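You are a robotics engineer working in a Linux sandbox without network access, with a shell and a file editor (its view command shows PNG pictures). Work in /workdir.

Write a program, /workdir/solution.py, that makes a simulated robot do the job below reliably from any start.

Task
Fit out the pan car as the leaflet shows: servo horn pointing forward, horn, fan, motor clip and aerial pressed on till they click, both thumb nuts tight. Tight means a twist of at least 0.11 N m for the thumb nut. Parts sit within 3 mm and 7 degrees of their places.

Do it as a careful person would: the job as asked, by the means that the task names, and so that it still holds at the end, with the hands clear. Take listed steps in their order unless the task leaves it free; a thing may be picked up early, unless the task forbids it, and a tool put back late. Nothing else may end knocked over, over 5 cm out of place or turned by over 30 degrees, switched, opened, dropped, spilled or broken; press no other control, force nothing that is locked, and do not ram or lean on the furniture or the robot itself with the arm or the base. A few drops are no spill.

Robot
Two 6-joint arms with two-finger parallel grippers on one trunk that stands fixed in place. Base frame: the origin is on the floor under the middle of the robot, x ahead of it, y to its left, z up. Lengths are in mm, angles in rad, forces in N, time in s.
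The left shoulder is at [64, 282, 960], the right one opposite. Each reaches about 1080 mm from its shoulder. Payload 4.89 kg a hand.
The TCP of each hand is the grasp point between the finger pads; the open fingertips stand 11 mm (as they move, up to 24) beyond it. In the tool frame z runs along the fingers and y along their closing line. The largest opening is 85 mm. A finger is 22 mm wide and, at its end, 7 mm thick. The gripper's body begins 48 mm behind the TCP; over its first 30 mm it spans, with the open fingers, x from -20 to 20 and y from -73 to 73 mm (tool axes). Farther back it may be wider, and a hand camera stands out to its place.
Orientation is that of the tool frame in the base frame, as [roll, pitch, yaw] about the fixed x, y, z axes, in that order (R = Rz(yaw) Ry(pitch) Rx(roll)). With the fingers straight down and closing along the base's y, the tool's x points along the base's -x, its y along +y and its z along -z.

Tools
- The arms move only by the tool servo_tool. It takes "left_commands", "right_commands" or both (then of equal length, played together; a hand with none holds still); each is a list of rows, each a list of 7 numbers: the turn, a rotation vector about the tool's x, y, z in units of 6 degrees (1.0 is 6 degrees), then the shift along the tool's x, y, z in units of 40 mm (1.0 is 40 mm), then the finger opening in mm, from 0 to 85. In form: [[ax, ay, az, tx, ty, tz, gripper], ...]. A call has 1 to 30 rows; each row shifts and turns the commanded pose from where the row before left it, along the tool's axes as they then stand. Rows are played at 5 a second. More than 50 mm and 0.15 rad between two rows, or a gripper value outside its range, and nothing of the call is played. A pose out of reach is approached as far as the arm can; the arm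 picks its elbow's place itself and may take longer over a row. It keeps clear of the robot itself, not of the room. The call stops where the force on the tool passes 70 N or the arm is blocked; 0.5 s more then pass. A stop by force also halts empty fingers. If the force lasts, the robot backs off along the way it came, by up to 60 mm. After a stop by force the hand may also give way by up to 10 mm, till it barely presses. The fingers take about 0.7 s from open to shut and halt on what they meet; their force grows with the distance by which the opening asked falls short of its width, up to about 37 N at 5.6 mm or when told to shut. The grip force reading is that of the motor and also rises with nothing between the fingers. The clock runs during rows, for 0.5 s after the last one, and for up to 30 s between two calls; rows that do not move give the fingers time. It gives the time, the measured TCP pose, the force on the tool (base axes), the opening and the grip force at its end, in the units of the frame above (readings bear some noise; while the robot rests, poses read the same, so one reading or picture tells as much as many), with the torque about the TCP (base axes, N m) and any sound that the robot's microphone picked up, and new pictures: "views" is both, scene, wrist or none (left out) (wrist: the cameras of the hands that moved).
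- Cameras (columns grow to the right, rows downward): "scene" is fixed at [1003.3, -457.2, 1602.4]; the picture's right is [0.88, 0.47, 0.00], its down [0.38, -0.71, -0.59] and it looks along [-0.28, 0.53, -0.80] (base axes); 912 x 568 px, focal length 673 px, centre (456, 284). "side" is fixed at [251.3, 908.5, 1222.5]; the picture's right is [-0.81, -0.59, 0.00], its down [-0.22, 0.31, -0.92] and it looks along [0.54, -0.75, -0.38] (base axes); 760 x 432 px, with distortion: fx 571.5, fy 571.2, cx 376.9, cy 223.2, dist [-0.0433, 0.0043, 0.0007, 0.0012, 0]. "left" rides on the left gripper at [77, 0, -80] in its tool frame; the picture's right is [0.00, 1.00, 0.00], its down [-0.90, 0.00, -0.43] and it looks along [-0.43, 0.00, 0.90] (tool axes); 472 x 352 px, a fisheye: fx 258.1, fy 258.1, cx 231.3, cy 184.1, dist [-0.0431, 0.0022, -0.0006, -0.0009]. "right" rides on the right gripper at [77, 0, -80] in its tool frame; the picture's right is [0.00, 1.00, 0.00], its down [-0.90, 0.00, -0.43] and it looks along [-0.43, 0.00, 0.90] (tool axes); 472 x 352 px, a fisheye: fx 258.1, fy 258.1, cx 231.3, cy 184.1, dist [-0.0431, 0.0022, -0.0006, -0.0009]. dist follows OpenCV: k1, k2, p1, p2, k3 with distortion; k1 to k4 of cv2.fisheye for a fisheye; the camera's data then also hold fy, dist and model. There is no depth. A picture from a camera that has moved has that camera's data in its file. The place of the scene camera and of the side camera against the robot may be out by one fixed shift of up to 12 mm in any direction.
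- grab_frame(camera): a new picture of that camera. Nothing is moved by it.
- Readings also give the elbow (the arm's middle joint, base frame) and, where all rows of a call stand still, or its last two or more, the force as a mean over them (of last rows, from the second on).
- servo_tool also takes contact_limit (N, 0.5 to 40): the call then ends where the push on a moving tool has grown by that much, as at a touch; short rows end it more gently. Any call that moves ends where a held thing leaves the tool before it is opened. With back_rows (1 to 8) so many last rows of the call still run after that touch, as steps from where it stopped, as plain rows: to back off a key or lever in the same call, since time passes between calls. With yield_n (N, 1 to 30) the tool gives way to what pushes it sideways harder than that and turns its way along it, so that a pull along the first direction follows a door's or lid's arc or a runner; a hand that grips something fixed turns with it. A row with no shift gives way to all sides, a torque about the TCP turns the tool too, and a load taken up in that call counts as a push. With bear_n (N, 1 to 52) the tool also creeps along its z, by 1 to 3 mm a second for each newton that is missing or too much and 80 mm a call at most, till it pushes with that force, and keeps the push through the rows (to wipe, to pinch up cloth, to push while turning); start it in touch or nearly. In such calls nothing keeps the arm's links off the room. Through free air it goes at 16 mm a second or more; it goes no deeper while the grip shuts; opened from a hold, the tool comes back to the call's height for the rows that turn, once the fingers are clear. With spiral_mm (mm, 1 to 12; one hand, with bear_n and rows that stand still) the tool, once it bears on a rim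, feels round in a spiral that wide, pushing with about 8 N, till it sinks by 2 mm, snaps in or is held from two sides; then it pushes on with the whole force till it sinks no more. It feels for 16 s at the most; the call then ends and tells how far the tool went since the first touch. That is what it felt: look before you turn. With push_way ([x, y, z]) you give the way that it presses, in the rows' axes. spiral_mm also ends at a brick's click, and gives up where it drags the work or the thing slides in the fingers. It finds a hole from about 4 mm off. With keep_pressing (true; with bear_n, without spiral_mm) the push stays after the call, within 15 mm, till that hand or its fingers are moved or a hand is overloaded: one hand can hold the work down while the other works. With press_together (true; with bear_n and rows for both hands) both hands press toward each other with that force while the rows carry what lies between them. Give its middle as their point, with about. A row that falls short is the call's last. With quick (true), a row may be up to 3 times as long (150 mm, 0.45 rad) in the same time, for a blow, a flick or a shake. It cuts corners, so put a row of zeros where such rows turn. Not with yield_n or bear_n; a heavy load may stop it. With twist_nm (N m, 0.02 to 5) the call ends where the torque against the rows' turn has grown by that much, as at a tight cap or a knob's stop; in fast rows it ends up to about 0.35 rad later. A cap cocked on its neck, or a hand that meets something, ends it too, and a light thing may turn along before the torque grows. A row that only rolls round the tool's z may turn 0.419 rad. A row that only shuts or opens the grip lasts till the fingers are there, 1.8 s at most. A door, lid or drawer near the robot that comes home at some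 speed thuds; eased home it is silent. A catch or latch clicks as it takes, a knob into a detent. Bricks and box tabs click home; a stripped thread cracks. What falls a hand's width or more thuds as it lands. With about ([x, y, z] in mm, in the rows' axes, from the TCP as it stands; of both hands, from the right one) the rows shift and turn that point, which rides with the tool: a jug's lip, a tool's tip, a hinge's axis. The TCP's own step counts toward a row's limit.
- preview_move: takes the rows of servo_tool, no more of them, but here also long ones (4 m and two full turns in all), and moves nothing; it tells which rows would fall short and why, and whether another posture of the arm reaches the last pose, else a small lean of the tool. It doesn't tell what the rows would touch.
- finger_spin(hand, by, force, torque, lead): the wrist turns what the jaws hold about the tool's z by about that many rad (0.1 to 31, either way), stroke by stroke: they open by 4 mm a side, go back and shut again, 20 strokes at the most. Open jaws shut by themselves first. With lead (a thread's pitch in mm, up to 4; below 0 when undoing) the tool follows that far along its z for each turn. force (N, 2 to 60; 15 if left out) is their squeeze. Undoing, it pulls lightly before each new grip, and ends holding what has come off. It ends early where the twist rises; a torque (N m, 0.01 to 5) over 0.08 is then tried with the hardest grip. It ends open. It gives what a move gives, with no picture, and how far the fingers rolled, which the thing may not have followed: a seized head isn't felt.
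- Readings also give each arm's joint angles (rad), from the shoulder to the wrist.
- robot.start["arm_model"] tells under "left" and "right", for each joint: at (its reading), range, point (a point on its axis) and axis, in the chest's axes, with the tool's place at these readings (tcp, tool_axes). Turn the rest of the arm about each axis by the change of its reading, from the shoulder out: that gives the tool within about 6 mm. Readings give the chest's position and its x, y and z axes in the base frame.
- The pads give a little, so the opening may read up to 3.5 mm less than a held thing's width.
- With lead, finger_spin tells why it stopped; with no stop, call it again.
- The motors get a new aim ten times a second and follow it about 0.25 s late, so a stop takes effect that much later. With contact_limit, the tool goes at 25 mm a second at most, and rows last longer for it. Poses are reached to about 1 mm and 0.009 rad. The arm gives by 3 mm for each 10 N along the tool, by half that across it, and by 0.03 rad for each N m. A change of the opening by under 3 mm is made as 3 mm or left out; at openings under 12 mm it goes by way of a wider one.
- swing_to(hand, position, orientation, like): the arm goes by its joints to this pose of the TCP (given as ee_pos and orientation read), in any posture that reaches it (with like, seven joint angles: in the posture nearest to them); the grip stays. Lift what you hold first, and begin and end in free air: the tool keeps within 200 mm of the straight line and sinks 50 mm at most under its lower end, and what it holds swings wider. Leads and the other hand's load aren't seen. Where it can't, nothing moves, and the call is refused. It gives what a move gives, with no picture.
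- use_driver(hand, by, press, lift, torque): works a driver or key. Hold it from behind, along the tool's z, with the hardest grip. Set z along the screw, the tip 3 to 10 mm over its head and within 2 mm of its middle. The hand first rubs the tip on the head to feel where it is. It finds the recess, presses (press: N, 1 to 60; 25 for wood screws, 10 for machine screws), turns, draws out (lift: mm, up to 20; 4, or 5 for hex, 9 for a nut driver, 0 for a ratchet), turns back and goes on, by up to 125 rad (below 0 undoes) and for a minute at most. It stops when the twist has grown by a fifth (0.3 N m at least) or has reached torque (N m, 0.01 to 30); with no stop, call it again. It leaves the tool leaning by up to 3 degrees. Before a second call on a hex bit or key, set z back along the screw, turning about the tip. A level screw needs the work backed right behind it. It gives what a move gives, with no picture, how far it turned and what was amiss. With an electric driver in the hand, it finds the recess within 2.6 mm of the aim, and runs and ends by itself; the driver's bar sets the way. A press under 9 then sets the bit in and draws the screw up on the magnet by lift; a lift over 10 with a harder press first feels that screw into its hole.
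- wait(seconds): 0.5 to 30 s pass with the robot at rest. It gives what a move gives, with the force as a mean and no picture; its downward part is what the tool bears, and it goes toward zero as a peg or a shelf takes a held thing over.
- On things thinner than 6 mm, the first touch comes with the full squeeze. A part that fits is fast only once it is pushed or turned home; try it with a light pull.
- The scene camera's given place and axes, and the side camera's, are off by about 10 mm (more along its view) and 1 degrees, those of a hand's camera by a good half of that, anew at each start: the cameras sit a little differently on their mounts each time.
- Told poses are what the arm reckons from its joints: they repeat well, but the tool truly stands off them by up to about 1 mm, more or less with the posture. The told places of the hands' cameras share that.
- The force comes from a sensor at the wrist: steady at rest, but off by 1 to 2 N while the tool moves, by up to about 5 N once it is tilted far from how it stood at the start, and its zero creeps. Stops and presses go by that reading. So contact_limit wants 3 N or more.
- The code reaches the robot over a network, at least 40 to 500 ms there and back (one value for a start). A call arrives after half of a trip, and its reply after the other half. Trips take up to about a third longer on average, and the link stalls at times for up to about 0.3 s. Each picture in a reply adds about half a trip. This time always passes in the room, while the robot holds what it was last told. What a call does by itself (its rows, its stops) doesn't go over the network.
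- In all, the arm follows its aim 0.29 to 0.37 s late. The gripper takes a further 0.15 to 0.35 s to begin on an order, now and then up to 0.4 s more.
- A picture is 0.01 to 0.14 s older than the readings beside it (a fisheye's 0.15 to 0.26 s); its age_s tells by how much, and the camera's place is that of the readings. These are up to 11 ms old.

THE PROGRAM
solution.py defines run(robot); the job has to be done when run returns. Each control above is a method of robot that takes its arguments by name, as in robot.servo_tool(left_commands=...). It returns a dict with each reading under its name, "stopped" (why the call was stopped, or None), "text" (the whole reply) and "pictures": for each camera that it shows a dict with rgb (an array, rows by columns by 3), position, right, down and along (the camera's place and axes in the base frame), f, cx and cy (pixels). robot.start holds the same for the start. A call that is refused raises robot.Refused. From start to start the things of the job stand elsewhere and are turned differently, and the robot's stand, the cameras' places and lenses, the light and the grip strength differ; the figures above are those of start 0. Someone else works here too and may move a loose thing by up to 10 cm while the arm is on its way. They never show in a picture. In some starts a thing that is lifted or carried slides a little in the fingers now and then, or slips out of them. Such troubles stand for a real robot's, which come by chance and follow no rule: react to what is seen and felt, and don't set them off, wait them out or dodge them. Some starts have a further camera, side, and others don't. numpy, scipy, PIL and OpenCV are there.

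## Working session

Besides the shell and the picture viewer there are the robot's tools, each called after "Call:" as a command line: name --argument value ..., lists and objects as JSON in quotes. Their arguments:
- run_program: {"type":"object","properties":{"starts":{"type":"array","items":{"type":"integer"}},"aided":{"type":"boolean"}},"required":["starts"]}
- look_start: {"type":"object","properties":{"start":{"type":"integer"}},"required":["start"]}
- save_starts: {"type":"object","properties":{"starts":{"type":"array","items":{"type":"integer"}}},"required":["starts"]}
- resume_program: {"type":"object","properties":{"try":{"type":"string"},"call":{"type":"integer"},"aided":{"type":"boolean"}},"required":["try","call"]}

Start 0 reads:
t: 0.0
left_ee_pos: [678.7, 302.7, 1029.6]
left_orientation: [-3.141, 0.0, 3.141]
left_force: [0.0, 0.0, 0.0]
left_ft_torque: [0.0, 0.0, 0.0]
left_gripper_width: 85.1
left_finger_force: 0.1
left_joint angles: [-0.028, 0.321, 0.0, 1.485, 1.806, 1.571, -0.028]
left_elbow: [194.1, 417.0, 1363.2]
right_ee_pos: [587.2, -303.7, 993.3]
right_orientation: [-3.137, 0.0, 3.135]
right_force: [0.0, 0.0, 0.0]
right_ft_torque: [0.0, 0.0, 0.0]
right_gripper_width: 85.1
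right_finger_force: 0.0
right_joint angles: [-0.031, 0.14, 0.0, 1.812, 1.95, 1.576, -0.024]
right_elbow: [119.0, -415.0, 1381.0]
chest position: [0.1, 0.1, 960.2]
chest axes: [[1.0, 0.0, 0.0], [0.0, 1.0, 0.0], [0.0, 0.0, 1.0]]
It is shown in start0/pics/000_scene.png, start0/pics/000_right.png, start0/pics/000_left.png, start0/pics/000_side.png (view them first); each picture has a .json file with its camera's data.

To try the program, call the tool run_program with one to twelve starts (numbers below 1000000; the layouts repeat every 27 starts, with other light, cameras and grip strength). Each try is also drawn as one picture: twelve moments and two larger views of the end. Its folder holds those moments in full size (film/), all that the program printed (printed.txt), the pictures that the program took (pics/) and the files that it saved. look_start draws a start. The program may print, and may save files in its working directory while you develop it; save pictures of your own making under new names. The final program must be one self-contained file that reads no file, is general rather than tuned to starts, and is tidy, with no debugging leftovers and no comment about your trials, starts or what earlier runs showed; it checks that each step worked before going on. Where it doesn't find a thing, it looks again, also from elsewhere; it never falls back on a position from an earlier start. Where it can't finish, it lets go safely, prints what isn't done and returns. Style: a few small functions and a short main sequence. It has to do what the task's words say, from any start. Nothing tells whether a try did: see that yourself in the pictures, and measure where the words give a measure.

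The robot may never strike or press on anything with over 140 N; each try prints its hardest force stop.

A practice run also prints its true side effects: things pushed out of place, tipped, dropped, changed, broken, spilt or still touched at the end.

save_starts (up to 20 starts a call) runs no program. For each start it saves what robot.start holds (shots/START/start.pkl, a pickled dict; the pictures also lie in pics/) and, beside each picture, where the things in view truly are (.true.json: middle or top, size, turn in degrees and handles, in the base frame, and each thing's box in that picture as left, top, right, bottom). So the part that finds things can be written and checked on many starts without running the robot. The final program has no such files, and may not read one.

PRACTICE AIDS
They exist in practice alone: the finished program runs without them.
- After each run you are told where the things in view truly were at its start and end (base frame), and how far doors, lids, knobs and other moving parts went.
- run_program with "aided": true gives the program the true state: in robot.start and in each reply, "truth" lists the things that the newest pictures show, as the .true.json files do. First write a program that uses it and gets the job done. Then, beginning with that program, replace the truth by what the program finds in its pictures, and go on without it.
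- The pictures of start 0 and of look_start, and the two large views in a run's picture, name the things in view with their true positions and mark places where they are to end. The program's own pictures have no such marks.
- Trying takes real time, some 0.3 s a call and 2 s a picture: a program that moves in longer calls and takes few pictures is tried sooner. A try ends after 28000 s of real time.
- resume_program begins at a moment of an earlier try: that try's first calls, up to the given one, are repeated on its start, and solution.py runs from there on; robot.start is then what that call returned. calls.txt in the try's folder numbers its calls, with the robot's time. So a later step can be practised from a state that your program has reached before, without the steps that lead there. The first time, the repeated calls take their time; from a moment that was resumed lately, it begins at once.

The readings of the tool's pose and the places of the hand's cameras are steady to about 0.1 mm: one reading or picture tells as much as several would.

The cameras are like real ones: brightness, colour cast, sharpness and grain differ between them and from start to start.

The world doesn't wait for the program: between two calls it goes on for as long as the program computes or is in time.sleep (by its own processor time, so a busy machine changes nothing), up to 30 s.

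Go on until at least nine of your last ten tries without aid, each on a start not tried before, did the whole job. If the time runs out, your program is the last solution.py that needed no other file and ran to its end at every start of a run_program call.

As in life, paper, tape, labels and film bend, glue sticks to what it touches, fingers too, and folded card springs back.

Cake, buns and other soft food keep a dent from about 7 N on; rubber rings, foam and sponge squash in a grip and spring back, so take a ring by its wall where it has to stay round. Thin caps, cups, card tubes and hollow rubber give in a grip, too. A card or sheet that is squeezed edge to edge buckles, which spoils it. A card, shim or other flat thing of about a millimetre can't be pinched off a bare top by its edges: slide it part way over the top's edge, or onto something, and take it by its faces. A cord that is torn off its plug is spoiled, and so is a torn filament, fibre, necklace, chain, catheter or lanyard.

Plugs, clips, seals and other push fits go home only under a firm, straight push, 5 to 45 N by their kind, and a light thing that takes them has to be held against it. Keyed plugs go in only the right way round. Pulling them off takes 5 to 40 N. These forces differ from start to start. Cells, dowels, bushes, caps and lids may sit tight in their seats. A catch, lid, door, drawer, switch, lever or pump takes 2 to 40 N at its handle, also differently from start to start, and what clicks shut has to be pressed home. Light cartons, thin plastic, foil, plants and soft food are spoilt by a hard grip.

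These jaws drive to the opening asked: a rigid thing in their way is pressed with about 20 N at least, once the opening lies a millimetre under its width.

```bash
cd /workdir; ls -laR . | head -50; for f in start0/pics/*.json; do echo $f; cat $f; echo; done; nproc; free -g; python3 -c "import cv2, scipy, numpy; print(cv2.__version__, scipy.__version__, numpy.__version__)"; pip list 2>/dev/null
```

```text
.:
total 16
drwxr-xr-x  4 agent agent 4096 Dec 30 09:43 .
drwxr-xr-x 22 root  root  4096 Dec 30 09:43 ..
drwxr-xr-x  2 agent agent 4096 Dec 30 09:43 pics
drwxr-xr-x  3 agent agent 4096 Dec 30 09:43 start0

./pics:
total 8
drwxr-xr-x 2 agent agent 4096 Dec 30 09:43 .
drwxr-xr-x 4 agent agent 4096 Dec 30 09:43 ..

./start0:
total 12
drwxr-xr-x 3 agent agent 4096 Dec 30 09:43 .
drwxr-xr-x 4 agent agent 4096 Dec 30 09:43 ..
drwxr-xr-x 2 agent agent 4096 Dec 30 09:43 pics

./start0/pics:
total 1808
drwxr-xr-x 2 agent agent   4096 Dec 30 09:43 .
drwxr-xr-x 3 agent agent   4096 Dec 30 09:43 ..
-rw-r--r-- 1 agent agent    269 Jan  1  1970 000_left.json
-rw-r--r-- 1 agent agent 270132 Jan  1  1970 000_left.png
-rw-r--r-- 1 agent agent    274 Jan  1  1970 000_right.json
-rw-r--r-- 1 agent agent 224829 Jan  1  1970 000_right.png
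-rw-r--r-- 1 agent agent    196 Jan  1  1970 000_scene.json
-rw-r--r-- 1 agent agent 816951 Jan  1  1970 000_scene.png
-rw-r--r-- 1 agent agent    275 Jan  1  1970 000_side.json
-rw-r--r-- 1 agent agent 509365 Jan  1  1970 000_side.png
start0/pics/000_left.json
{"position": [602.5, 302.1, 1109.7], "right": [-0.0007, 1.0, -0.0], "down": [0.9031, 0.0006, 0.4294], "along": [0.4294, 0.0003, -0.9031], "f": 258.1, "cx": 231.3, "cy": 184.1, "fy": 258.1, "dist": [-0.0431, 0.0022, -0.0006, -0.0009], "model": "fisheye", "age_s": 0.161}
start0/pics/000_right.json
{"position": [510.5, -303.8, 1073.5], "right": [0.0059, 1.0, -0.0051], "down": [0.9033, -0.0032, 0.4292], "along": [0.4292, -0.0072, -0.9032], "f": 258.1, "cx": 231.3, "cy": 184.1, "fy": 258.1, "dist": [-0.0431, 0.0022, -0.0006, -0.0009], "model": "fisheye", "age_s": 0.246}
start0/pics/000_scene.json
{"position": [1003.3, -457.2, 1602.4], "right": [0.8832, 0.4689, 0.0], "down": [0.3771, -0.7103, -0.5944], "along": [-0.2787, 0.525, -0.8042], "f": 673.1, "cx": 456.0, "cy": 284.0, "age_s": 0.034}
start0/pics/000_side.json
{"position": [251.3, 908.5, 1222.5], "right": [-0.8104, -0.5858, 0.0], "down": [-0.2229, 0.3084, -0.9248], "along": [0.5417, -0.7495, -0.3805], "f": 571.5, "cx": 376.9, "cy": 223.2, "fy": 571.2, "dist": [-0.0433, 0.0043, 0.0007, 0.0012, 0], "model": "radial", "age_s": 0.037}
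2
               total        used        free      shared  buff/cache   available
Mem:               3           0           3           0           0           3
Swap:              0           0           0
4.12.0 1.16.1 2.3.5
```

View /workdir/start0/pics/000_scene.png

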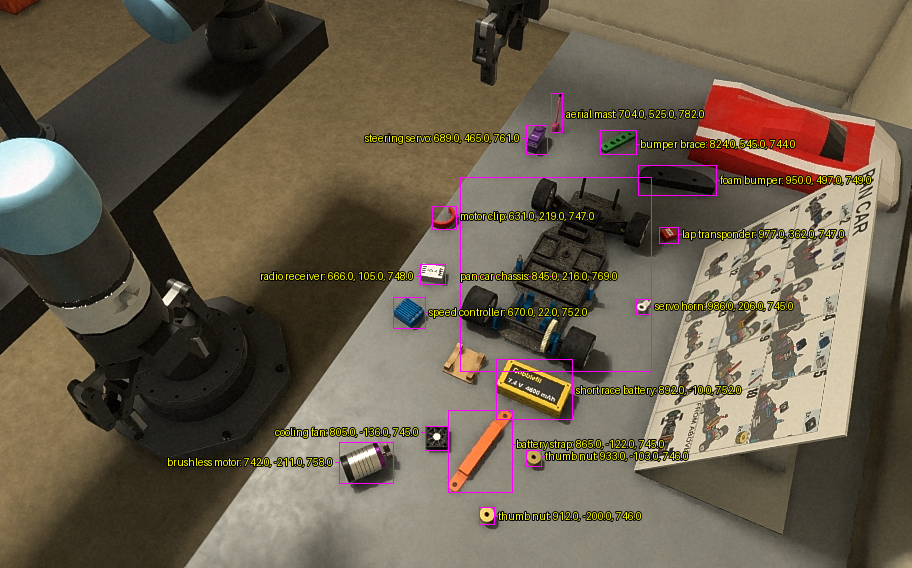

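View /workdir/start0/pics/000_right.png

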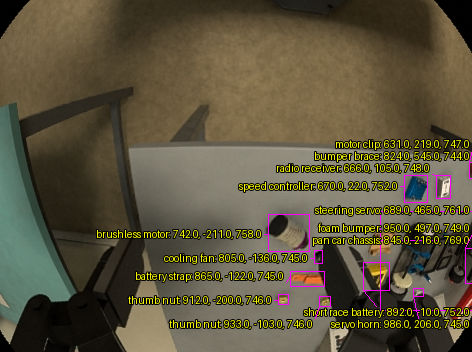

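View /workdir/start0/pics/000_left.png

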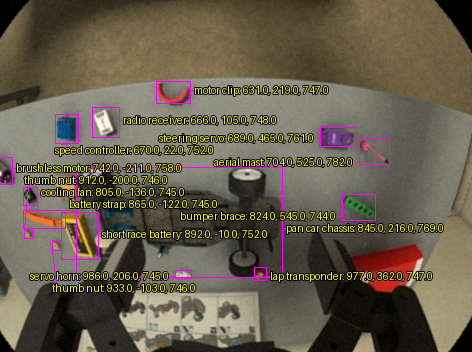

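View /workdir/start0/pics/000_side.png

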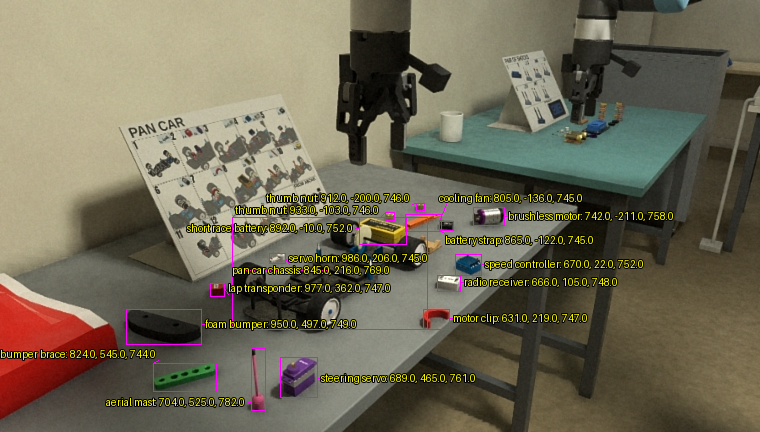

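Call:
save_starts --starts '[0,1,2,3,4,5,6,7,8,9,10,11,12,13]'

```text
shots/0: start.pkl, pics/000_scene.true.json, pics/000_right.true.json, pics/000_left.true.json, pics/000_side.true.json
shots/1: start.pkl, pics/000_scene.true.json, pics/000_right.true.json, pics/000_left.true.json, pics/000_side.true.json
shots/2: start.pkl, pics/000_scene.true.json, pics/000_right.true.json, pics/000_left.true.json, pics/000_side.true.json
shots/3: start.pkl, pics/000_scene.true.json, pics/000_right.true.json, pics/000_left.true.json, pics/000_side.true.json
shots/4: start.pkl, pics/000_scene.true.json, pics/000_right.true.json, pics/000_left.true.json, pics/000_side.true.json
shots/5: start.pkl, pics/000_scene.true.json, pics/000_right.true.json, pics/000_left.true.json, pics/000_side.true.json
shots/6: start.pkl, pics/000_scene.true.json, pics/000_right.true.json, pics/000_left.true.json, pics/000_side.true.json
shots/7: start.pkl, pics/000_scene.true.json, pics/000_right.true.json, pics/000_left.true.json, pics/000_side.true.json
shots/8: start.pkl, pics/000_scene.true.json, pics/000_right.true.json, pics/000_left.true.json, pics/000_side.true.json
shots/9: start.pkl, pics/000_scene.true.json, pics/000_right.true.json, pics/000_left.true.json, pics/000_side.true.json
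shots/10: start.pkl, pics/000_scene.true.json, pics/000_right.true.json, pics/000_left.true.json, pics/000_side.true.json
shots/11: start.pkl, pics/000_scene.true.json, pics/000_right.true.json, pics/000_left.true.json, pics/000_side.true.json
shots/12: start.pkl, pics/000_scene.true.json, pics/000_right.true.json, pics/000_left.true.json, pics/000_side.true.json
shots/13: start.pkl, pics/000_scene.true.json, pics/000_right.true.json, pics/000_left.true.json, pics/000_side.true.json
```

Call:
look_start --start 1

```text
t: 0.0
left_ee_pos: [608.8, 332.7, 1092.3]
left_orientation: [3.142, 0.0, 3.142]
left_force: [0.0, 0.0, 0.0]
left_ft_torque: [0.0, 0.0, 0.0]
left_gripper_width: 85.3
left_finger_force: 0.1
left_joint angles: [-0.086, 0.119, 0.0, 1.574, 1.693, 1.571, -0.086]
left_elbow: [111.0, 417.0, 1381.9]
right_ee_pos: [665.5, -204.3, 994.1]
right_orientation: [3.142, 0.0, -3.142]
right_force: [0.0, 0.0, 0.0]
right_ft_torque: [0.0, 0.0, 0.0]
right_gripper_width: 85.3
right_finger_force: 0.0
right_joint angles: [0.133, 0.375, 0.0, 1.504, 1.88, 1.571, 0.133]
right_elbow: [213.0, -392.2, 1355.0]
chest position: [0.1, -0.1, 959.8]
chest axes: [[1.0, 0.0, 0.0], [0.0, 1.0, 0.0], [0.0, 0.0, 1.0]]
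pictures: runs/002_start1/pics/000_scene.png, runs/002_start1/pics/000_right.png, runs/002_start1/pics/000_left.png, runs/002_start1/pics/000_side.png
```

```bash
cd /workdir; ls -R shots/0 runs | head -50; cat shots/0/pics/000_scene.true.json; python3 -c "
import pickle
d=pickle.load(open('shots/0/start.pkl','rb'))
for k,v in d.items():
    if k=='pictures':
        for c,p in v.items(): print(c,{kk:(vv if kk!='rgb' else vv.shape) for kk,vv in p.items()})
    else: print(k,repr(v))
"
```

```text
runs:
002_start1

runs/002_start1:
pics

runs/002_start1/pics:
000_left.json
000_left.png
000_right.json
000_right.png
000_scene.json
000_scene.png
000_side.json
000_side.png

shots/0:
pics
start.pkl

shots/0/pics:
000_left.json
000_left.png
000_left.true.json
000_right.json
000_right.png
000_right.true.json
000_scene.json
000_scene.png
000_scene.true.json
000_side.json
000_side.png
000_side.true.json
{"time_s": 0.0, "things": [{"name": "pan car chassis", "centre": [845.0, 216.0, 769.0], "size": [347.0, 196.0, 58.0], "yaw": -90.0, "tilt": 0, "foot_top_z": [740.0, 798.0], "box": [460, 177, 651, 371]}, {"name": "steering servo", "centre": [689.0, 465.0, 761.0], "size": [20.0, 54.0, 43.0], "yaw": 0.0, "tilt": 0, "foot_top_z": [740.0, 783.0], "box": [526, 125, 547, 154]}, {"name": "radio receiver", "centre": [666.0, 105.0, 748.0], "size": [36.0, 24.0, 16.0], "yaw": 16.0, "tilt": 0, "foot_top_z": [740.0, 756.0], "box": [420, 264, 445, 284]}, {"name": "speed controller", "centre": [670.0, 22.0, 752.0], "size": [38.0, 32.0, 24.0], "yaw": 169.0, "tilt": 0, "foot_top_z": [740.0, 764.0], "box": [393, 297, 425, 328]}, {"name": "lap transponder", "centre": [977.0, 362.0, 747.0], "size": [18.0, 22.0, 14.0], "yaw": -42.0, "tilt": 0, "foot_top_z": [740.0, 754.0], "box": [659, 227, 678, 243]},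 {"name": "short race battery", "centre": [892.0, -10.0, 752.0], "size": [47.0, 96.0, 25.0], "yaw": -89.0, "tilt": 0, "foot_top_z": [740.0, 765.0], "box": [496, 359, 572, 419]}, {"name": "battery strap", "centre": [865.0, -122.0, 745.0], "size": [16.0, 136.0, 10.0], "yaw": 172.0, "tilt": 0, "foot_top_z": [740.0, 750.0], "box": [448, 410, 512, 492]}, {"name": "foam bumper", "centre": [950.0, 497.0, 749.0], "size": [38.0, 132.0, 18.0], "yaw": -77.0, "tilt": 0, "foot_top_z": [740.0, 758.0], "box": [638, 165, 716, 195]}, {"name": "bumper brace", "centre": [824.0, 545.0, 744.0], "size": [18.0, 80.0, 9.0], "yaw": 153.0, "tilt": 0, "foot_top_z": [740.0, 749.0], "box": [600, 130, 636, 154]}, {"name": "brushless motor", "centre": [742.0, -211.0, 758.0], "size": [36.0, 64.0, 36.0], "yaw": -38.0, "tilt": 0, "foot_top_z": [740.0, 776.0], "box": [339, 442, 393, 483]}, {"name": "servo horn", "centre": [986.0, 206.0, 745.0], "size": [31.0, 14.0, 11.0], "yaw": -107.0, "tilt": 0, "foot_top_z": [740.0, 751.0], "box": [636, 299, 651, 314]}, {"name": "cooling fan", "centre": [805.0, -136.0, 745.0], "size": [30.0, 30.0, 10.0], "yaw": -153.0, "tilt": 0, "foot_top_z": [740.0, 750.0], "box": [425, 426, 448, 450]}, {"name": "motor clip", "centre": [631.0, 219.0, 747.0], "size": [47.0, 14.0, 25.0], "yaw": 76.0, "tilt": 90, "foot_top_z": [740.0, 754.0], "box": [432, 206, 456, 229]}, {"name": "aerial mast", "centre": [704.0, 525.0, 782.0], "size": [15.0, 15.0, 84.0], "yaw": -120.0, "tilt": 0, "foot_top_z": [740.0, 824.0], "box": [551, 93, 562, 132]}, {"name": "thumb nut", "centre": [933.0, -103.0, 746.0], "size": [19.0, 19.0, 13.0], "yaw": -33.0, "tilt": 0, "foot_top_z": [740.0, 753.0], "box": [526, 450, 541, 466]}, {"name": "thumb nut", "centre": [912.0, -200.0, 746.0], "size": [19.0, 19.0, 13.0],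 "yaw": -70.0, "tilt": 0, "foot_top_z": [740.0, 753.0], "box": [479, 507, 494, 524]}]}stopped None
text 't: 0.0\nleft_ee_pos: [678.7, 302.7, 1029.6]\nleft_orientation: [-3.141, 0.0, 3.141]\nleft_force: [0.0, 0.0, 0.0]\nleft_ft_torque: [0.0, 0.0, 0.0]\nleft_gripper_width: 85.1\nleft_finger_force: 0.1\nleft_joint angles: [-0.028, 0.321, 0.0, 1.485, 1.806, 1.571, -0.028]\nleft_elbow: [194.1, 417.0, 1363.2]\nright_ee_pos: [587.2, -303.7, 993.3]\nright_orientation: [-3.137, 0.0, 3.135]\nright_force: [0.0, 0.0, 0.0]\nright_ft_torque: [0.0, 0.0, 0.0]\nright_gripper_width: 85.1\nright_finger_force: 0.0\nright_joint angles: [-0.031, 0.14, 0.0, 1.812, 1.95, 1.576, -0.024]\nright_elbow: [119.0, -415.0, 1381.0]\nchest position: [0.1, 0.1, 960.2]\nchest axes: [[1.0, 0.0, 0.0], [0.0, 1.0, 0.0], [0.0, 0.0, 1.0]]'
t 0.0
left_ee_pos [678.7, 302.7, 1029.6]
left_orientation [-3.141, 0.0, 3.141]
left_force [0.0, 0.0, 0.0]
left_ft_torque [0.0, 0.0, 0.0]
left_gripper_width 85.1
left_finger_force 0.1
left_joint angles [-0.028, 0.321, 0.0, 1.485, 1.806, 1.571, -0.028]
left_elbow [194.1, 417.0, 1363.2]
right_ee_pos [587.2, -303.7, 993.3]
right_orientation [-3.137, 0.0, 3.135]
right_force [0.0, 0.0, 0.0]
right_ft_torque [0.0, 0.0, 0.0]
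right_gripper_width 85.1
right_finger_force 0.0
right_joint angles [-0.031, 0.14, 0.0, 1.812, 1.95, 1.576, -0.024]
right_elbow [119.0, -415.0, 1381.0]
chest position [0.1, 0.1, 960.2]
chest axes [[1.0, 0.0, 0.0], [0.0, 1.0, 0.0], [0.0, 0.0, 1.0]]
scene {'position': array([1003.3, -457.2, 1602.4]), 'right': array([0.8832, 0.4689, 0.    ]), 'down': array([ 0.3771, -0.7103, -0.5944]), 'along': array([-0.2787,  0.525 , -0.8042]), 'f': 673.1, 'cx': 456.0, 'cy': 284.0, 'age_s': 0.034, 'rgb': (568, 912, 3)}
right {'position': array([ 510.5, -303.8, 1073.5]), 'right': array([ 0.0059,  1.    , -0.0051]), 'down': array([ 0.9033, -0.0032,  0.4292]), 'along': array([ 0.4292, -0.0072, -0.9032]), 'f': 258.1, 'cx': 231.3, 'cy': 184.1, 'fy': 258.1, 'dist': array([-0.0431,  0.0022, -0.0006, -0.0009]), 'model': 'fisheye', 'age_s': 0.246, 'rgb': (352, 472, 3)}
left {'position': array([ 602.5,  302.1, 1109.7]), 'right': array([-7.e-04,  1.e+00, -0.e+00]), 'down': array([9.031e-01, 6.000e-04, 4.294e-01]), 'along': array([ 4.294e-01,  3.000e-04, -9.031e-01]), 'f': 258.1, 'cx': 231.3, 'cy': 184.1, 'fy': 258.1, 'dist': array([-0.0431,  0.0022, -0.0006, -0.0009]), 'model': 'fisheye', 'age_s': 0.161, 'rgb': (352, 472, 3)}
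side {'position': array([ 251.3,  908.5, 1222.5]), 'right': array([-0.8104, -0.5858,  0.    ]), 'down': array([-0.2229,  0.3084, -0.9248]), 'along': array([ 0.5417, -0.7495, -0.3805]), 'f': 571.5, 'cx': 376.9, 'cy': 223.2, 'fy': 571.2, 'dist': array([-0.0433,  0.0043,  0.0007,  0.0012,  0.    ]), 'model': 'radial', 'age_s': 0.037, 'rgb': (432, 760, 3)}
arm_model {'left': {'at': [-0.0274, 0.32132, 0.0, 1.48562, 1.80694, 1.57062, -0.0274], 'range': [[-2.96706, 2.96706], [-1.65806, 1.95477], [0.0, 0.0], [0.03491, 2.86234], [-1.15192, 4.76475], [-2.96706, 2.96706], [-3.05433, 3.05433]], 'point': [[60.0, 420.0, 0.0], [63.8, 282.1, 0.0], [63.8, 282.1, 0.0], [194.4, 416.7, 403.2], [575.4, 427.1, 311.5], [578.8, 300.1, 311.5], [678.8, 302.9, 211.5]], 'axis': [[0.0, 0.0, -1.0], [-0.0274, 0.9996, 0.0], [0.0, 0.0, 0.0], [-0.0274, 0.9996, 0.0], [0.0274, -0.9996, 0.0], [0.9996, 0.0274, 0.0], [0.0, 0.0003, 1.0]], 'slides': [False, False, False, False, False, False, False], 'tcp': [678.8, 302.8, 69.5], 'tool_axes': [[-1.0, 0.0, 0.0], [0.0, 1.0, -0.0003], [0.0, -0.0003, -1.0]]}, 'right': {'at': [-0.03142, 0.13963, 0.0, 1.81095, 1.95006, 1.57603, -0.02478], 'range': [[-2.96706, 2.96706], [-1.65806, 1.95477], [0.0, 0.0], [0.03491, 2.86234], [-1.15192, 4.76475], [-2.96706, 2.96706], [-3.05433, 3.05433]], 'point': [[60.0, -420.0, 0.0], [64.3, -282.1, 0.0], [64.3, -282.1, 0.0], [119.3, -414.9, 420.9], [483.2, -426.3, 275.5], [487.2, -299.4, 275.5], [587.1, -303.0, 175.5]], 'axis': [[0.0, 0.0, 1.0], [0.0314, 0.9995, 0.0], [0.0, 0.0, 0.0], [0.0314, 0.9995, 0.0], [-0.0314, -0.9995, 0.0], [-0.9995, 0.0314, 0.0005], [-0.0007, -0.0053, -1.0]], 'slides': [False, False, False, False, False, False, False], 'tcp': [587.0, -303.8, 33.4], 'tool_axes': [[-1.0, 0.0066, 0.0007], [0.0066, 1.0, -0.0053], [-0.0007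, -0.0053, -1.0]]}}
```

View /workdir/runs/002_start1/pics/000_scene.png

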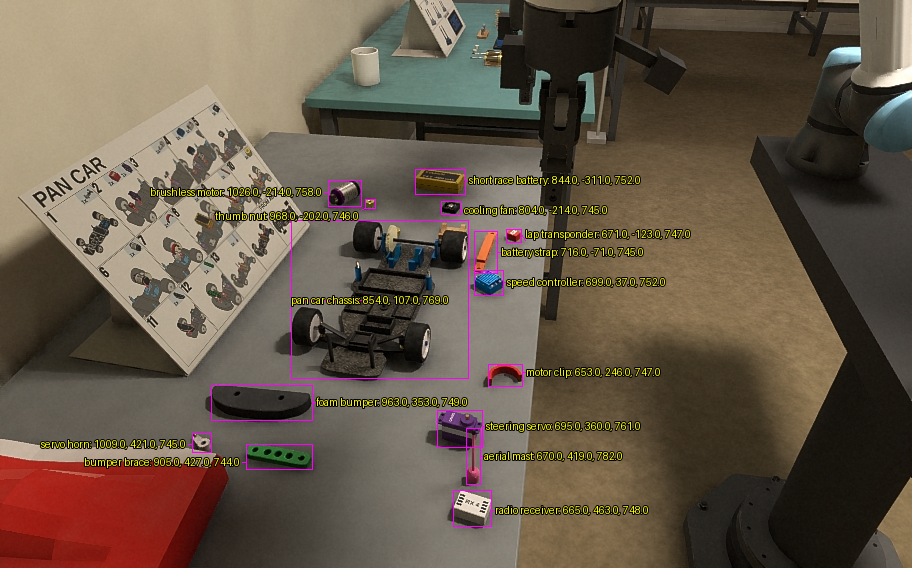

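Call:
save_starts --starts '[14,15,16,17,18,19,20,21,22,23,24,25,26]'

```text
shots/14: start.pkl, pics/000_scene.true.json, pics/000_right.true.json, pics/000_left.true.json, pics/000_side.true.json
shots/15: start.pkl, pics/000_scene.true.json, pics/000_right.true.json, pics/000_left.true.json, pics/000_side.true.json
shots/16: start.pkl, pics/000_scene.true.json, pics/000_right.true.json, pics/000_left.true.json, pics/000_side.true.json
shots/17: start.pkl, pics/000_scene.true.json, pics/000_right.true.json, pics/000_left.true.json, pics/000_side.true.json
shots/18: start.pkl, pics/000_scene.true.json, pics/000_right.true.json, pics/000_left.true.json, pics/000_side.true.json
shots/19: start.pkl, pics/000_scene.true.json, pics/000_right.true.json, pics/000_left.true.json, pics/000_side.true.json
shots/20: start.pkl, pics/000_scene.true.json, pics/000_right.true.json, pics/000_left.true.json, pics/000_side.true.json
shots/21: start.pkl, pics/000_scene.true.json, pics/000_right.true.json, pics/000_left.true.json, pics/000_side.true.json
shots/22: start.pkl, pics/000_scene.true.json, pics/000_right.true.json, pics/000_left.true.json, pics/000_side.true.json
shots/23: start.pkl, pics/000_scene.true.json, pics/000_right.true.json, pics/000_left.true.json, pics/000_side.true.json
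shots/24: start.pkl, pics/000_scene.true.json, pics/000_right.true.json, pics/000_left.true.json, pics/000_side.true.json
shots/25: start.pkl, pics/000_scene.true.json, pics/000_right.true.json, pics/000_left.true.json, pics/000_side.true.json
shots/26: start.pkl, pics/000_scene.true.json, pics/000_right.true.json, pics/000_left.true.json, pics/000_side.true.json
```

```bash
cd /workdir; mkdir -p v; cat > tools_view.py <<'E'
import pickle,sys,json,numpy as np,cv2
def load(s): return pickle.load(open(f'shots/{s}/start.pkl','rb'))
E
python3 -c "
from tools_view import *
d=load(0)
im=d['pictures']['scene']['rgb']
cv2.imwrite('v/a.png',cv2.resize(im[80:560,320:912,::-1],None,fx=2.5,fy=2.5,interpolation=cv2.INTER_CUBIC))
"
```

```text
(no output)
```

View /workdir/v/a.png

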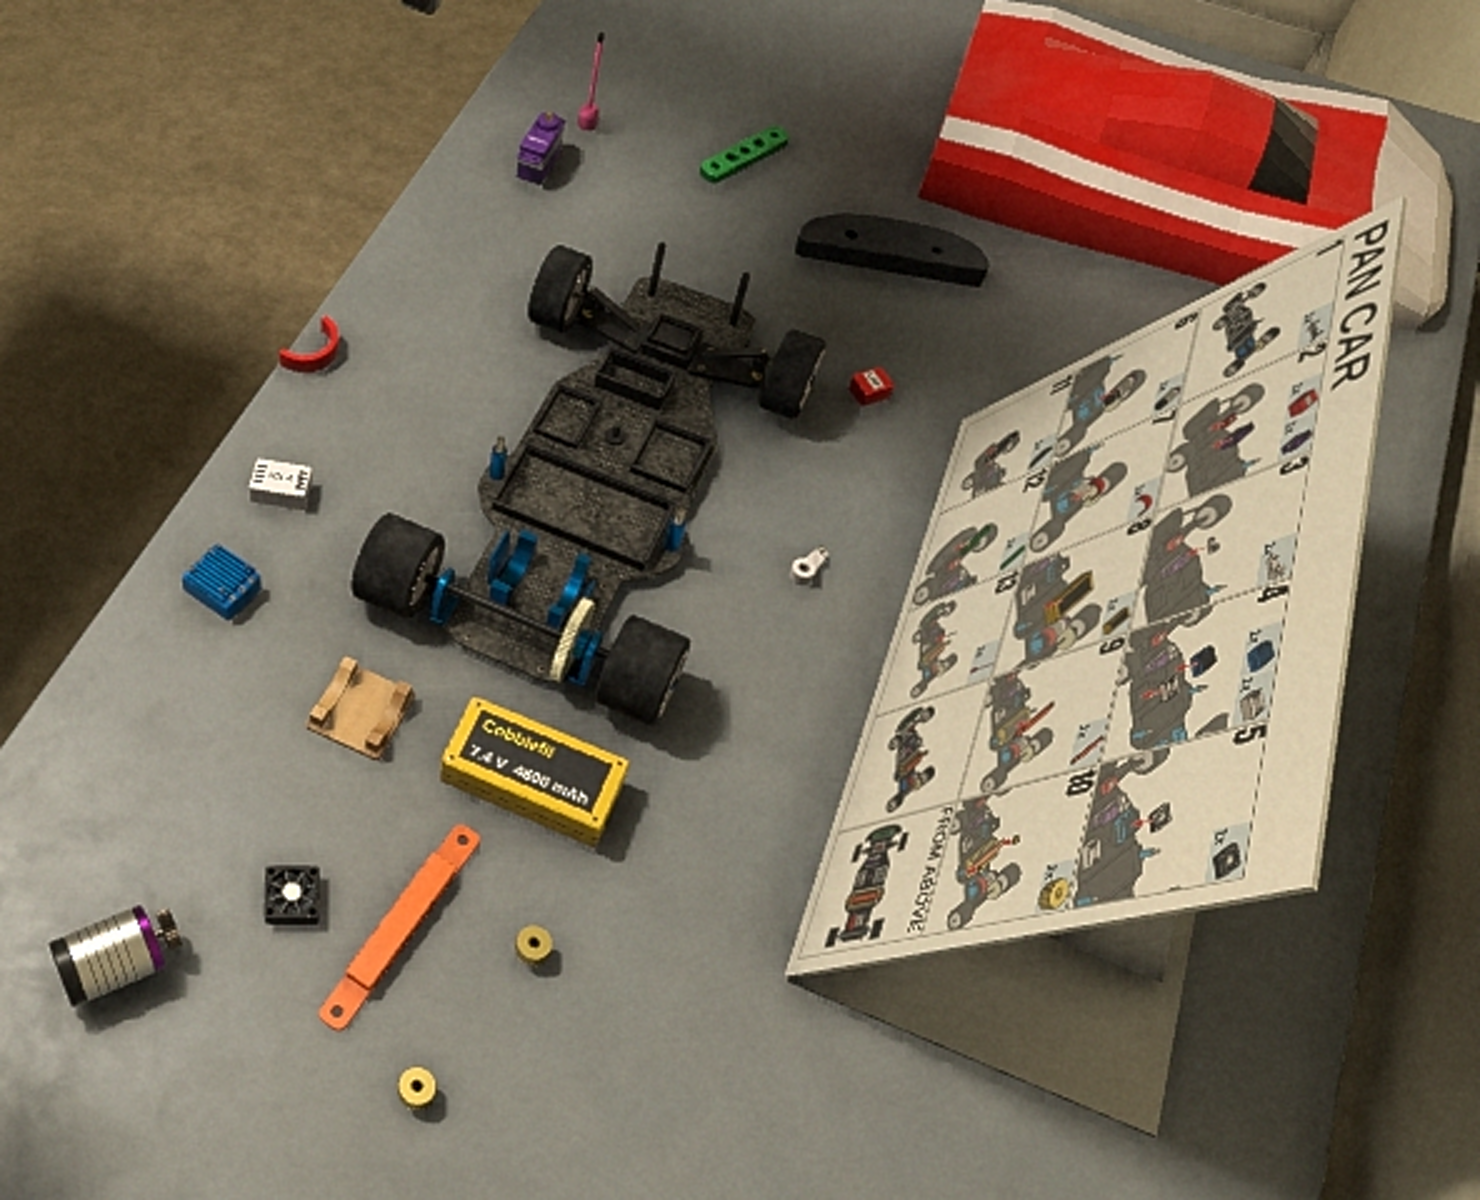

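```bash
cd /workdir; cat > tab.py <<'E'
import json,glob,pickle,numpy as np
T={}
for s in range(27):
    th={}
    for f in sorted(glob.glob(f'shots/{s}/pics/*.true.json')):
        for t in json.load(open(f))['things']:
            key=(t['name'],tuple(t['centre']))
            th[key]=t
    T[s]=list(th.values())
names=sorted({t['name'] for s in T for t in T[s]})
print(names)
for n in names:
    print(n, {tuple(t['size']) for s in T for t in T[s] if t['name']==n}, {t['tilt'] for s in T for t in T[s] if t['name']==n})
    print('   ',' '.join(f"{s}:({t['centre'][0]:.0f},{t['centre'][1]:.0f},{t['centre'][2]:.0f},{t['yaw']:.0f})" for s in T for t in T[s] if t['name']==n))
for s in range(27):
    d=pickle.load(open(f'shots/{s}/start.pkl','rb'))
    print(s,len(T[s]),d['left_ee_pos'],d['right_ee_pos'],d['pictures']['scene']['position'],round(d['pictures']['scene']['f']),list(d['pictures']), d['pictures']['left']['f'],d['pictures']['left']['rgb'].shape)
E
python3 tab.py
```

```text
['aerial mast', 'battery strap', 'brushless motor', 'bumper brace', 'cooling fan', 'foam bumper', 'lap transponder', 'motor clip', 'pan car chassis', 'radio receiver', 'servo horn', 'short race battery', 'speed controller', 'steering servo', 'thumb nut']
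aerial mast {(15.0, 15.0, 84.0)} {0}
    0:(704,525,782,-120) 1:(670,419,782,-116) 2:(762,568,782,-56) 3:(701,417,782,-61) 4:(836,484,782,-62) 5:(675,432,782,-111) 6:(737,486,782,-124) 7:(700,407,782,-124) 8:(746,544,782,-90) 9:(790,350,782,-95) 10:(748,623,782,-114) 11:(684,556,782,-79) 12:(642,474,782,-79) 13:(762,553,782,-70) 14:(696,506,782,-71) 15:(810,483,782,-57) 16:(906,557,782,-55) 17:(708,468,782,-65) 18:(807,371,782,-74) 19:(895,421,782,-72) 20:(859,531,782,-105) 21:(685,370,782,-84) 22:(791,417,782,-60) 23:(900,486,782,-73) 24:(797,540,782,-73) 25:(782,545,782,-97) 26:(651,505,782,-77)
battery strap {(16.0, 136.0, 10.0)} {0}
    0:(865,-122,745,172) 1:(716,-71,745,175) 2:(635,87,745,176) 3:(927,-164,745,8) 4:(984,-188,745,6) 5:(854,-124,745,-15) 6:(707,-250,745,76) 7:(806,-203,745,21) 8:(844,-216,745,55) 9:(897,-313,745,-15) 10:(981,182,745,1) 11:(995,225,745,-4) 12:(852,-167,745,119) 13:(837,-167,745,69) 14:(814,-214,745,108) 15:(1030,-136,745,106) 16:(926,-83,745,-116) 17:(881,-31,745,82) 18:(937,-211,745,-121) 19:(1009,-232,745,-77) 20:(857,-171,745,-37) 21:(1067,-181,745,93) 22:(888,-195,745,-83) 23:(1089,-191,745,18) 24:(825,-155,745,90) 25:(931,-149,745,69) 26:(910,-143,745,93)
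brushless motor {(36.0, 64.0, 36.0)} {0, 169, 115}
    0:(742,-211,758,-38) 1:(1026,-214,758,-27) 2:(687,67,758,-175) 3:(697,-192,758,18) 4:(731,-254,758,20) 5:(949,-196,758,160) 6:(766,-121,758,-66) 7:(685,-241,758,9) 8:(701,-42,758,-35) 9:(652,-56,758,178) 10:(697,57,758,-176) 11:(840,-231,758,61) 12:(862,-70,758,125) 13:(1059,-88,758,-147) 14:(873,16,758,-103) 15:(781,-250,758,-45) 16:(996,9,758,-58) 17:(718,126,758,71) 18:(820,-194,758,-139) 19:(748,-123,758,-61) 20:(903,-94,758,-65) 21:(838,-231,758,27) 22:(826,-261,758,65) 23:(757,-126,758,-35) 24:(814,-237,758,-62) 25:(712,-67,758,-90) 26:(694,-142,758,139)
bumper brace {(18.0, 80.0, 9.0)} {0}
    0:(824,545,744,153) 1:(905,427,744,-93) 2:(855,591,744,-95) 3:(792,557,744,82) 4:(926,421,744,161) 5:(911,496,744,-26) 6:(852,415,744,68) 7:(690,600,744,-62) 8:(697,613,744,-115) 9:(1005,105,744,-4) 10:(874,653,744,85) 11:(666,480,744,172) 12:(841,546,744,81) 13:(700,671,744,-46) 14:(800,658,744,134) 15:(896,557,744,10) 16:(671,464,744,53) 17:(887,738,744,81) 18:(745,439,744,53) 19:(1017,439,744,160) 20:(779,427,744,-90) 21:(1000,55,744,-179) 22:(839,459,744,80) 23:(741,402,744,143) 24:(745,436,744,-98) 25:(867,520,744,-93) 26:(712,597,744,-23)
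cooling fan {(30.0, 30.0, 10.0)} {0}
    0:(805,-136,745,-153) 1:(804,-214,745,-12) 2:(689,294,745,-62) 3:(681,-115,745,-163) 4:(714,-32,745,88) 5:(783,-144,745,7) 6:(650,172,745,71) 7:(713,36,745,-35) 8:(642,68,745,102) 9:(666,150,745,119) 10:(808,-44,745,-24) 11:(807,-71,745,6) 12:(997,277,745,64) 13:(690,-135,745,-49) 14:(656,306,745,-147) 15:(676,284,745,-23) 16:(800,-121,745,154) 17:(1041,326,745,-103) 18:(726,258,745,56) 19:(765,470,745,129) 20:(870,-23,745,130) 21:(721,-260,745,62) 22:(687,245,745,-93) 23:(717,78,745,-50) 24:(722,-104,745,75) 25:(713,25,745,156) 26:(689,-63,745,-68)
foam bumper {(38.0, 132.0, 18.0)} {0}
    0:(950,497,749,-77) 1:(963,353,749,-88) 2:(970,518,749,82) 3:(862,399,749,-91) 4:(821,592,749,-93) 5:(723,569,749,-2) 6:(678,519,749,172) 7:(819,582,749,97) 8:(874,440,749,-106) 9:(871,377,749,19) 10:(864,567,749,-104) 11:(897,513,749,-86) 12:(910,446,749,-94) 13:(914,520,749,130) 14:(861,522,749,-57) 15:(910,446,749,-94) 16:(854,647,749,83) 17:(948,563,749,-94) 18:(913,401,749,-100) 19:(838,549,749,-175) 20:(914,484,749,-88) 21:(869,337,749,-96) 22:(655,342,749,60) 23:(907,398,749,-88) 24:(1123,413,749,-78) 25:(916,443,749,-76) 26:(878,489,749,-63)
lap transponder {(18.0, 22.0, 14.0)} {0}
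    0:(977,362,747,-42) 1:(671,-123,747,64) 2:(648,345,747,-52) 3:(829,485,747,-123) 4:(765,-143,747,-59) 5:(674,98,747,47) 6:(682,326,747,81) 7:(673,299,747,-157) 8:(872,608,747,46) 9:(664,39,747,23) 10:(977,345,747,85) 11:(682,251,747,-79) 12:(1021,437,747,-21) 13:(660,256,747,106) 14:(666,364,747,59) 15:(726,211,747,-6) 16:(654,176,747,57) 17:(762,565,747,56) 18:(764,23,747,-99) 19:(698,290,747,-12) 20:(697,58,747,88) 21:(692,302,747,-72) 22:(885,352,747,158) 23:(814,535,747,-4) 24:(651,404,747,-111) 25:(690,469,747,-114) 26:(728,369,747,-18)
motor clip {(47.0, 14.0, 25.0)} {90}
    0:(631,219,747,76) 1:(653,246,747,20) 2:(782,-122,747,150) 3:(867,-64,747,27) 4:(643,-102,747,-105) 5:(718,88,747,91) 6:(680,-122,747,57) 7:(664,-40,747,-167) 8:(664,304,747,99) 9:(804,-243,747,-68) 10:(670,400,747,101) 11:(767,-145,747,126) 12:(651,60,747,74) 13:(890,-93,747,-82) 14:(773,-66,747,97) 15:(683,51,747,12) 16:(683,81,747,-119) 17:(857,-141,747,-175) 18:(890,-114,747,-100) 19:(730,100,747,-60) 20:(739,-98,747,74) 21:(644,-90,747,128) 22:(713,-93,747,75) 23:(822,-254,747,176) 24:(690,250,747,133) 25:(914,-78,747,94) 26:(691,103,747,34)
pan car chassis {(347.0, 196.0, 58.0)} {0}
    0:(845,216,769,-90) 1:(854,107,769,-93) 2:(845,266,769,-90) 3:(858,155,769,-93) 4:(844,173,769,-90) 5:(855,200,769,-89) 6:(822,182,769,-89) 7:(885,244,769,-90) 8:(893,211,769,-93) 9:(845,116,769,-90) 10:(829,313,769,-88) 11:(853,269,769,-94) 12:(843,227,769,-91) 13:(876,264,769,-95) 14:(845,266,769,-90) 15:(895,225,769,-95) 16:(890,245,769,-85) 17:(895,316,769,-90) 18:(926,160,769,-96) 19:(909,185,769,-83) 20:(845,216,769,-90) 21:(845,116,769,-90) 22:(848,129,769,-94) 23:(895,166,769,-90) 24:(845,216,769,-90) 25:(862,207,769,-90) 26:(875,224,769,90)
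radio receiver {(36.0, 24.0, 16.0)} {0}
    0:(666,105,748,16) 1:(665,463,748,169) 2:(706,375,748,81) 3:(671,365,748,179) 4:(661,328,748,-72) 5:(804,455,748,-59) 6:(966,203,748,171) 7:(726,138,748,-71) 8:(679,406,748,-178) 9:(653,387,748,84) 10:(675,332,748,5) 11:(692,381,748,163) 12:(645,403,748,-1) 13:(739,498,748,-160) 14:(649,591,748,33) 15:(709,139,748,23) 16:(686,249,748,-33) 17:(735,370,748,147) 18:(757,517,748,141) 19:(716,343,748,-175) 20:(792,567,748,-176) 21:(923,409,748,-54) 22:(694,164,748,151) 23:(1037,265,748,-67) 24:(764,600,748,-177) 25:(655,190,748,-154) 26:(667,286,748,-72)
servo horn {(31.0, 14.0, 11.0)} {0}
    0:(986,206,745,-107) 1:(1009,421,745,149) 2:(772,520,745,149) 3:(736,515,745,0) 4:(662,251,745,-27) 5:(738,416,745,-100) 6:(971,347,745,-85) 7:(793,500,745,7) 8:(709,531,745,121) 9:(797,497,745,-82) 10:(681,482,745,22) 11:(849,590,745,-150) 12:(732,527,745,55) 13:(655,309,745,-83) 14:(1033,524,745,-17) 15:(1045,397,745,16) 16:(655,330,745,37) 17:(750,476,745,-88) 18:(1074,419,745,132) 19:(703,518,745,40) 20:(797,622,745,-108) 21:(760,330,745,40) 22:(932,392,745,37) 23:(695,132,745,20) 24:(707,364,745,-124) 25:(717,348,745,-166) 26:(872,629,745,137)
short race battery {(47.0, 96.0, 25.0)} {0}
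    0:(892,-10,752,-89) 1:(844,-311,752,81) 2:(927,15,752,-15) 3:(829,-226,752,134) 4:(891,-75,752,77) 5:(724,-235,752,65) 6:(877,-143,752,7) 7:(935,-118,752,-23) 8:(945,-25,752,-94) 9:(964,-120,752,82) 10:(926,34,752,-104) 11:(896,9,752,-36) 12:(686,-142,752,30) 13:(1007,-9,752,88) 14:(1039,-43,752,137) 15:(717,-93,752,7) 16:(786,-204,752,-125) 17:(966,75,752,-88) 18:(1005,-94,752,-79) 19:(971,-61,752,90) 20:(992,-115,752,2) 21:(949,-113,752,-67) 22:(690,-161,752,-93) 23:(941,-58,752,102) 24:(913,-33,752,62) 25:(934,-12,752,-88) 26:(947,-11,752,-104)
speed controller {(38.0, 32.0, 24.0)} {0}
    0:(670,22,752,169) 1:(699,37,752,-36) 2:(688,555,752,-19) 3:(702,294,752,74) 4:(666,191,752,-89) 5:(669,1,752,-91) 6:(674,-41,752,-165) 7:(668,188,752,-146) 8:(722,120,752,26) 9:(660,-159,752,-138) 10:(719,552,752,-20) 11:(690,82,752,-9) 12:(1001,382,752,-103) 13:(688,-18,752,-94) 14:(975,249,752,94) 15:(687,397,752,-174) 16:(715,179,752,-62) 17:(737,271,752,-169) 18:(730,182,752,96) 19:(738,198,752,-75) 20:(670,131,752,-16) 21:(666,158,752,138) 22:(696,70,752,170) 23:(729,-43,752,53) 24:(701,65,752,-126) 25:(679,393,752,178) 26:(694,30,752,39)
steering servo {(20.0, 54.0, 43.0)} {0}
    0:(689,465,761,0) 1:(695,360,761,80) 2:(685,489,761,28) 3:(697,10,761,65) 4:(737,396,761,-20) 5:(1031,517,761,69) 6:(881,566,761,-82) 7:(1047,426,761,61) 8:(739,356,761,17) 9:(669,238,761,29) 10:(709,732,761,151) 11:(738,608,761,-116) 12:(791,464,761,-94) 13:(805,494,761,40) 14:(877,633,761,-171) 15:(688,560,761,95) 16:(680,393,761,106) 17:(923,643,761,-160) 18:(768,331,761,4) 19:(819,420,761,86) 20:(699,464,761,-176) 21:(721,466,761,-5) 22:(833,377,761,6) 23:(744,314,761,27) 24:(935,525,761,71) 25:(897,598,761,143) 26:(661,408,761,161)
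thumb nut {(19.0, 19.0, 13.0)} {0}
    0:(933,-103,746,-33) 0:(912,-200,746,-70) 1:(968,-202,746,-60) 1:(890,-100,746,-67) 2:(994,-52,746,-67) 2:(858,-118,746,-106) 3:(708,-40,746,-1) 3:(993,-22,746,41) 4:(708,-133,746,-5) 4:(807,-179,746,-36) 5:(958,-71,746,-106) 5:(686,-127,746,105) 6:(942,-168,746,74) 6:(1048,-131,746,154) 7:(969,35,746,61) 7:(678,110,746,36) 8:(892,-142,746,122) 8:(946,-101,746,-27) 9:(892,-201,746,13) 9:(727,-232,746,-106) 10:(674,142,746,104) 10:(643,63,746,-51) 11:(662,-56,746,174) 11:(681,152,746,139) 12:(657,143,746,158) 12:(705,-50,746,-123) 13:(839,-29,746,-112) 13:(677,123,746,-80) 14:(692,223,746,-56) 14:(734,-15,746,-84) 15:(849,-119,746,95) 15:(796,-104,746,31) 16:(674,-72,746,-9) 16:(704,-22,746,-92) 17:(776,43,746,72) 17:(706,29,746,58) 18:(759,-128,746,134) 18:(744,-207,746,-78) 19:(744,32,746,6) 19:(839,-29,746,-143) 20:(949,6,746,-179) 20:(718,-18,746,129) 21:(670,-253,746,23) 21:(674,-304,746,9) 22:(898,-115,746,-112) 22:(648,-279,746,154) 23:(940,-141,746,-16) 23:(918,-191,746,-132) 24:(974,155,746,69) 24:(700,165,746,-26) 25:(766,-255,746,116) 25:(1010,142,746,-35) 26:(790,-249,746,-20) 26:(698,193,746,-62)
0 16 [678.7, 302.7, 1029.6] [587.2, -303.7, 993.3] [1003.3 -457.2 1602.4] 673 ['scene', 'right', 'left', 'side'] 258.1 (352, 472, 3)
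1 16 [608.8, 332.7, 1092.3] [665.5, -204.3, 994.1] [ 615.   873.4 1358.2] 627 ['scene', 'right', 'left', 'side'] 258.1 (352, 472, 3)
2 16 [505.0, 366.1, 997.1] [635.0, -131.9, 1032.2] [ 571.6  725.9 1645.1] 535 ['scene', 'right', 'left', 'side'] 258.1 (352, 472, 3)
3 16 [513.3, 225.2, 1048.8] [534.9, -167.7, 1043.7] [ 392.1 1000.1 1766. ] 780 ['scene', 'right', 'left', 'side'] 258.1 (352, 472, 3)
4 16 [553.2, 263.6, 1070.3] [516.0, -219.5, 1008.0] [ 525.4 -826.8 1730.5] 780 ['scene', 'right', 'left', 'side'] 258.1 (352, 472, 3)
5 16 [658.3, 307.3, 1083.8] [713.6, -307.4, 1014.8] [ 388.7 -335.5 1635.6] 680 ['scene', 'right', 'left', 'side'] 258.1 (352, 472, 3)
6 16 [547.3, 234.4, 1026.9] [564.4, -345.4, 1069.7] [1040.7 -527.4 1552.9] 679 ['scene', 'right', 'left', 'side'] 258.1 (352, 472, 3)
7 16 [493.6, 264.3, 1100.7] [577.6, -187.2, 1003.7] [ 222.1  805.  1409.2] 666 ['scene', 'right', 'left', 'side'] 258.1 (352, 472, 3)
8 16 [493.5, 266.6, 1100.1] [667.4, -245.9, 1076.6] [ 204.2 -237.3 1528.9] 780 ['scene', 'right', 'left', 'side'] 258.1 (352, 472, 3)
9 16 [544.0, 135.4, 997.3] [706.9, -355.8, 998.7] [ 468.3  840.5 1897.2] 780 ['scene', 'right', 'left', 'side'] 258.1 (352, 472, 3)
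10 16 [565.1, 512.9, 993.8] [560.9, 10.5, 1065.2] [ 642.6 -152.9 1636.4] 600 ['scene', 'right', 'left', 'side'] 258.1 (352, 472, 3)
11 16 [555.6, 269.0, 1010.7] [538.9, -152.3, 1037.8] [ 457.6  850.6 1456. ] 584 ['scene', 'right', 'left', 'side'] 258.1 (352, 472, 3)
12 16 [583.6, 257.1, 1003.4] [677.7, -221.4, 1035.1] [ 719.6  942.1 1339.9] 625 ['scene', 'right', 'left', 'side'] 258.1 (352, 472, 3)
13 16 [659.0, 268.0, 1044.5] [582.7, -178.9, 1037.7] [ 941.4 -694.4 1741. ] 780 ['scene', 'right', 'left', 'side'] 258.1 (352, 472, 3)
14 16 [668.7, 417.0, 1018.1] [607.2, -248.7, 1005.8] [1196.2 -341.2 1572.4] 699 ['scene', 'right', 'left', 'side'] 258.1 (352, 472, 3)
15 16 [607.4, 320.0, 1032.3] [638.4, -197.3, 1064.7] [ 521.4  805.  1536. ] 660 ['scene', 'right', 'left', 'side'] 258.1 (352, 472, 3)
16 16 [596.6, 374.3, 1097.4] [660.3, -239.0, 1078.4] [ 385.4 -270.8 1661.3] 777 ['scene', 'right', 'left', 'side'] 258.1 (352, 472, 3)
17 16 [522.0, 292.1, 1087.6] [550.7, -105.4, 1093.4] [ 297.5  887.2 1472.8] 702 ['scene', 'right', 'left', 'side'] 258.1 (352, 472, 3)
18 16 [523.1, 202.7, 1100.2] [704.1, -341.2, 1036.9] [ 514.9  640.4 1585.5] 588 ['scene', 'right', 'left', 'side'] 258.1 (352, 472, 3)
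19 16 [588.4, 218.8, 1095.2] [607.7, -279.1, 1022.7] [ 633.3 -448.4 1599.8] 725 ['scene', 'right', 'left', 'side'] 258.1 (352, 472, 3)
20 16 [631.4, 320.7, 1091.4] [534.7, -168.6, 1070.8] [ 716.4 1040.6 1849.8] 746 ['scene', 'right', 'left', 'side'] 258.1 (352, 472, 3)
21 16 [561.3, 221.7, 1035.7] [543.4, -260.1, 1097.4] [ 553.7  719.2 1547.2] 583 ['scene', 'right', 'left', 'side'] 258.1 (352, 472, 3)
22 16 [425.4, 576.8, 1116.3] [665.7, -322.7, 1041.2] [ 378.   667.7 1693. ] 736 ['scene', 'right', 'left', 'side'] 258.1 (352, 472, 3)
23 16 [615.5, 139.8, 1052.9] [507.5, -335.7, 1035.0] [ 576.5 -636.5 1499.3] 734 ['scene', 'right', 'left', 'side'] 258.1 (352, 472, 3)
24 16 [645.0, 404.4, 1000.6] [641.9, -180.9, 1038.7] [1109.5  904.3 1396.4] 604 ['scene', 'right', 'left', 'side'] 258.1 (352, 472, 3)
25 16 [622.5, 272.5, 1017.9] [577.0, -212.4, 1035.5] [ 417.6 1085.5 1768.1] 780 ['scene', 'right', 'left', 'side'] 258.1 (352, 472, 3)
26 16 [683.2, 328.8, 1017.5] [532.9, -173.6, 1036.5] [ 574.4 -581.1 1402.4] 600 ['scene', 'right', 'left', 'side'] 258.1 (352, 472, 3)
```

```bash
cd /workdir; python3 -c "
from tools_view import *
ims=[cv2.resize(load(s)['pictures']['scene']['rgb'][:,:,::-1],(608,379),interpolation=cv2.INTER_AREA) for s in range(2,14)]
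cv2.imwrite('v/a.png',np.vstack([np.hstack(ims[i*3:i*3+3]) for i in range(4)]))
"
```

```text
(no output)
```

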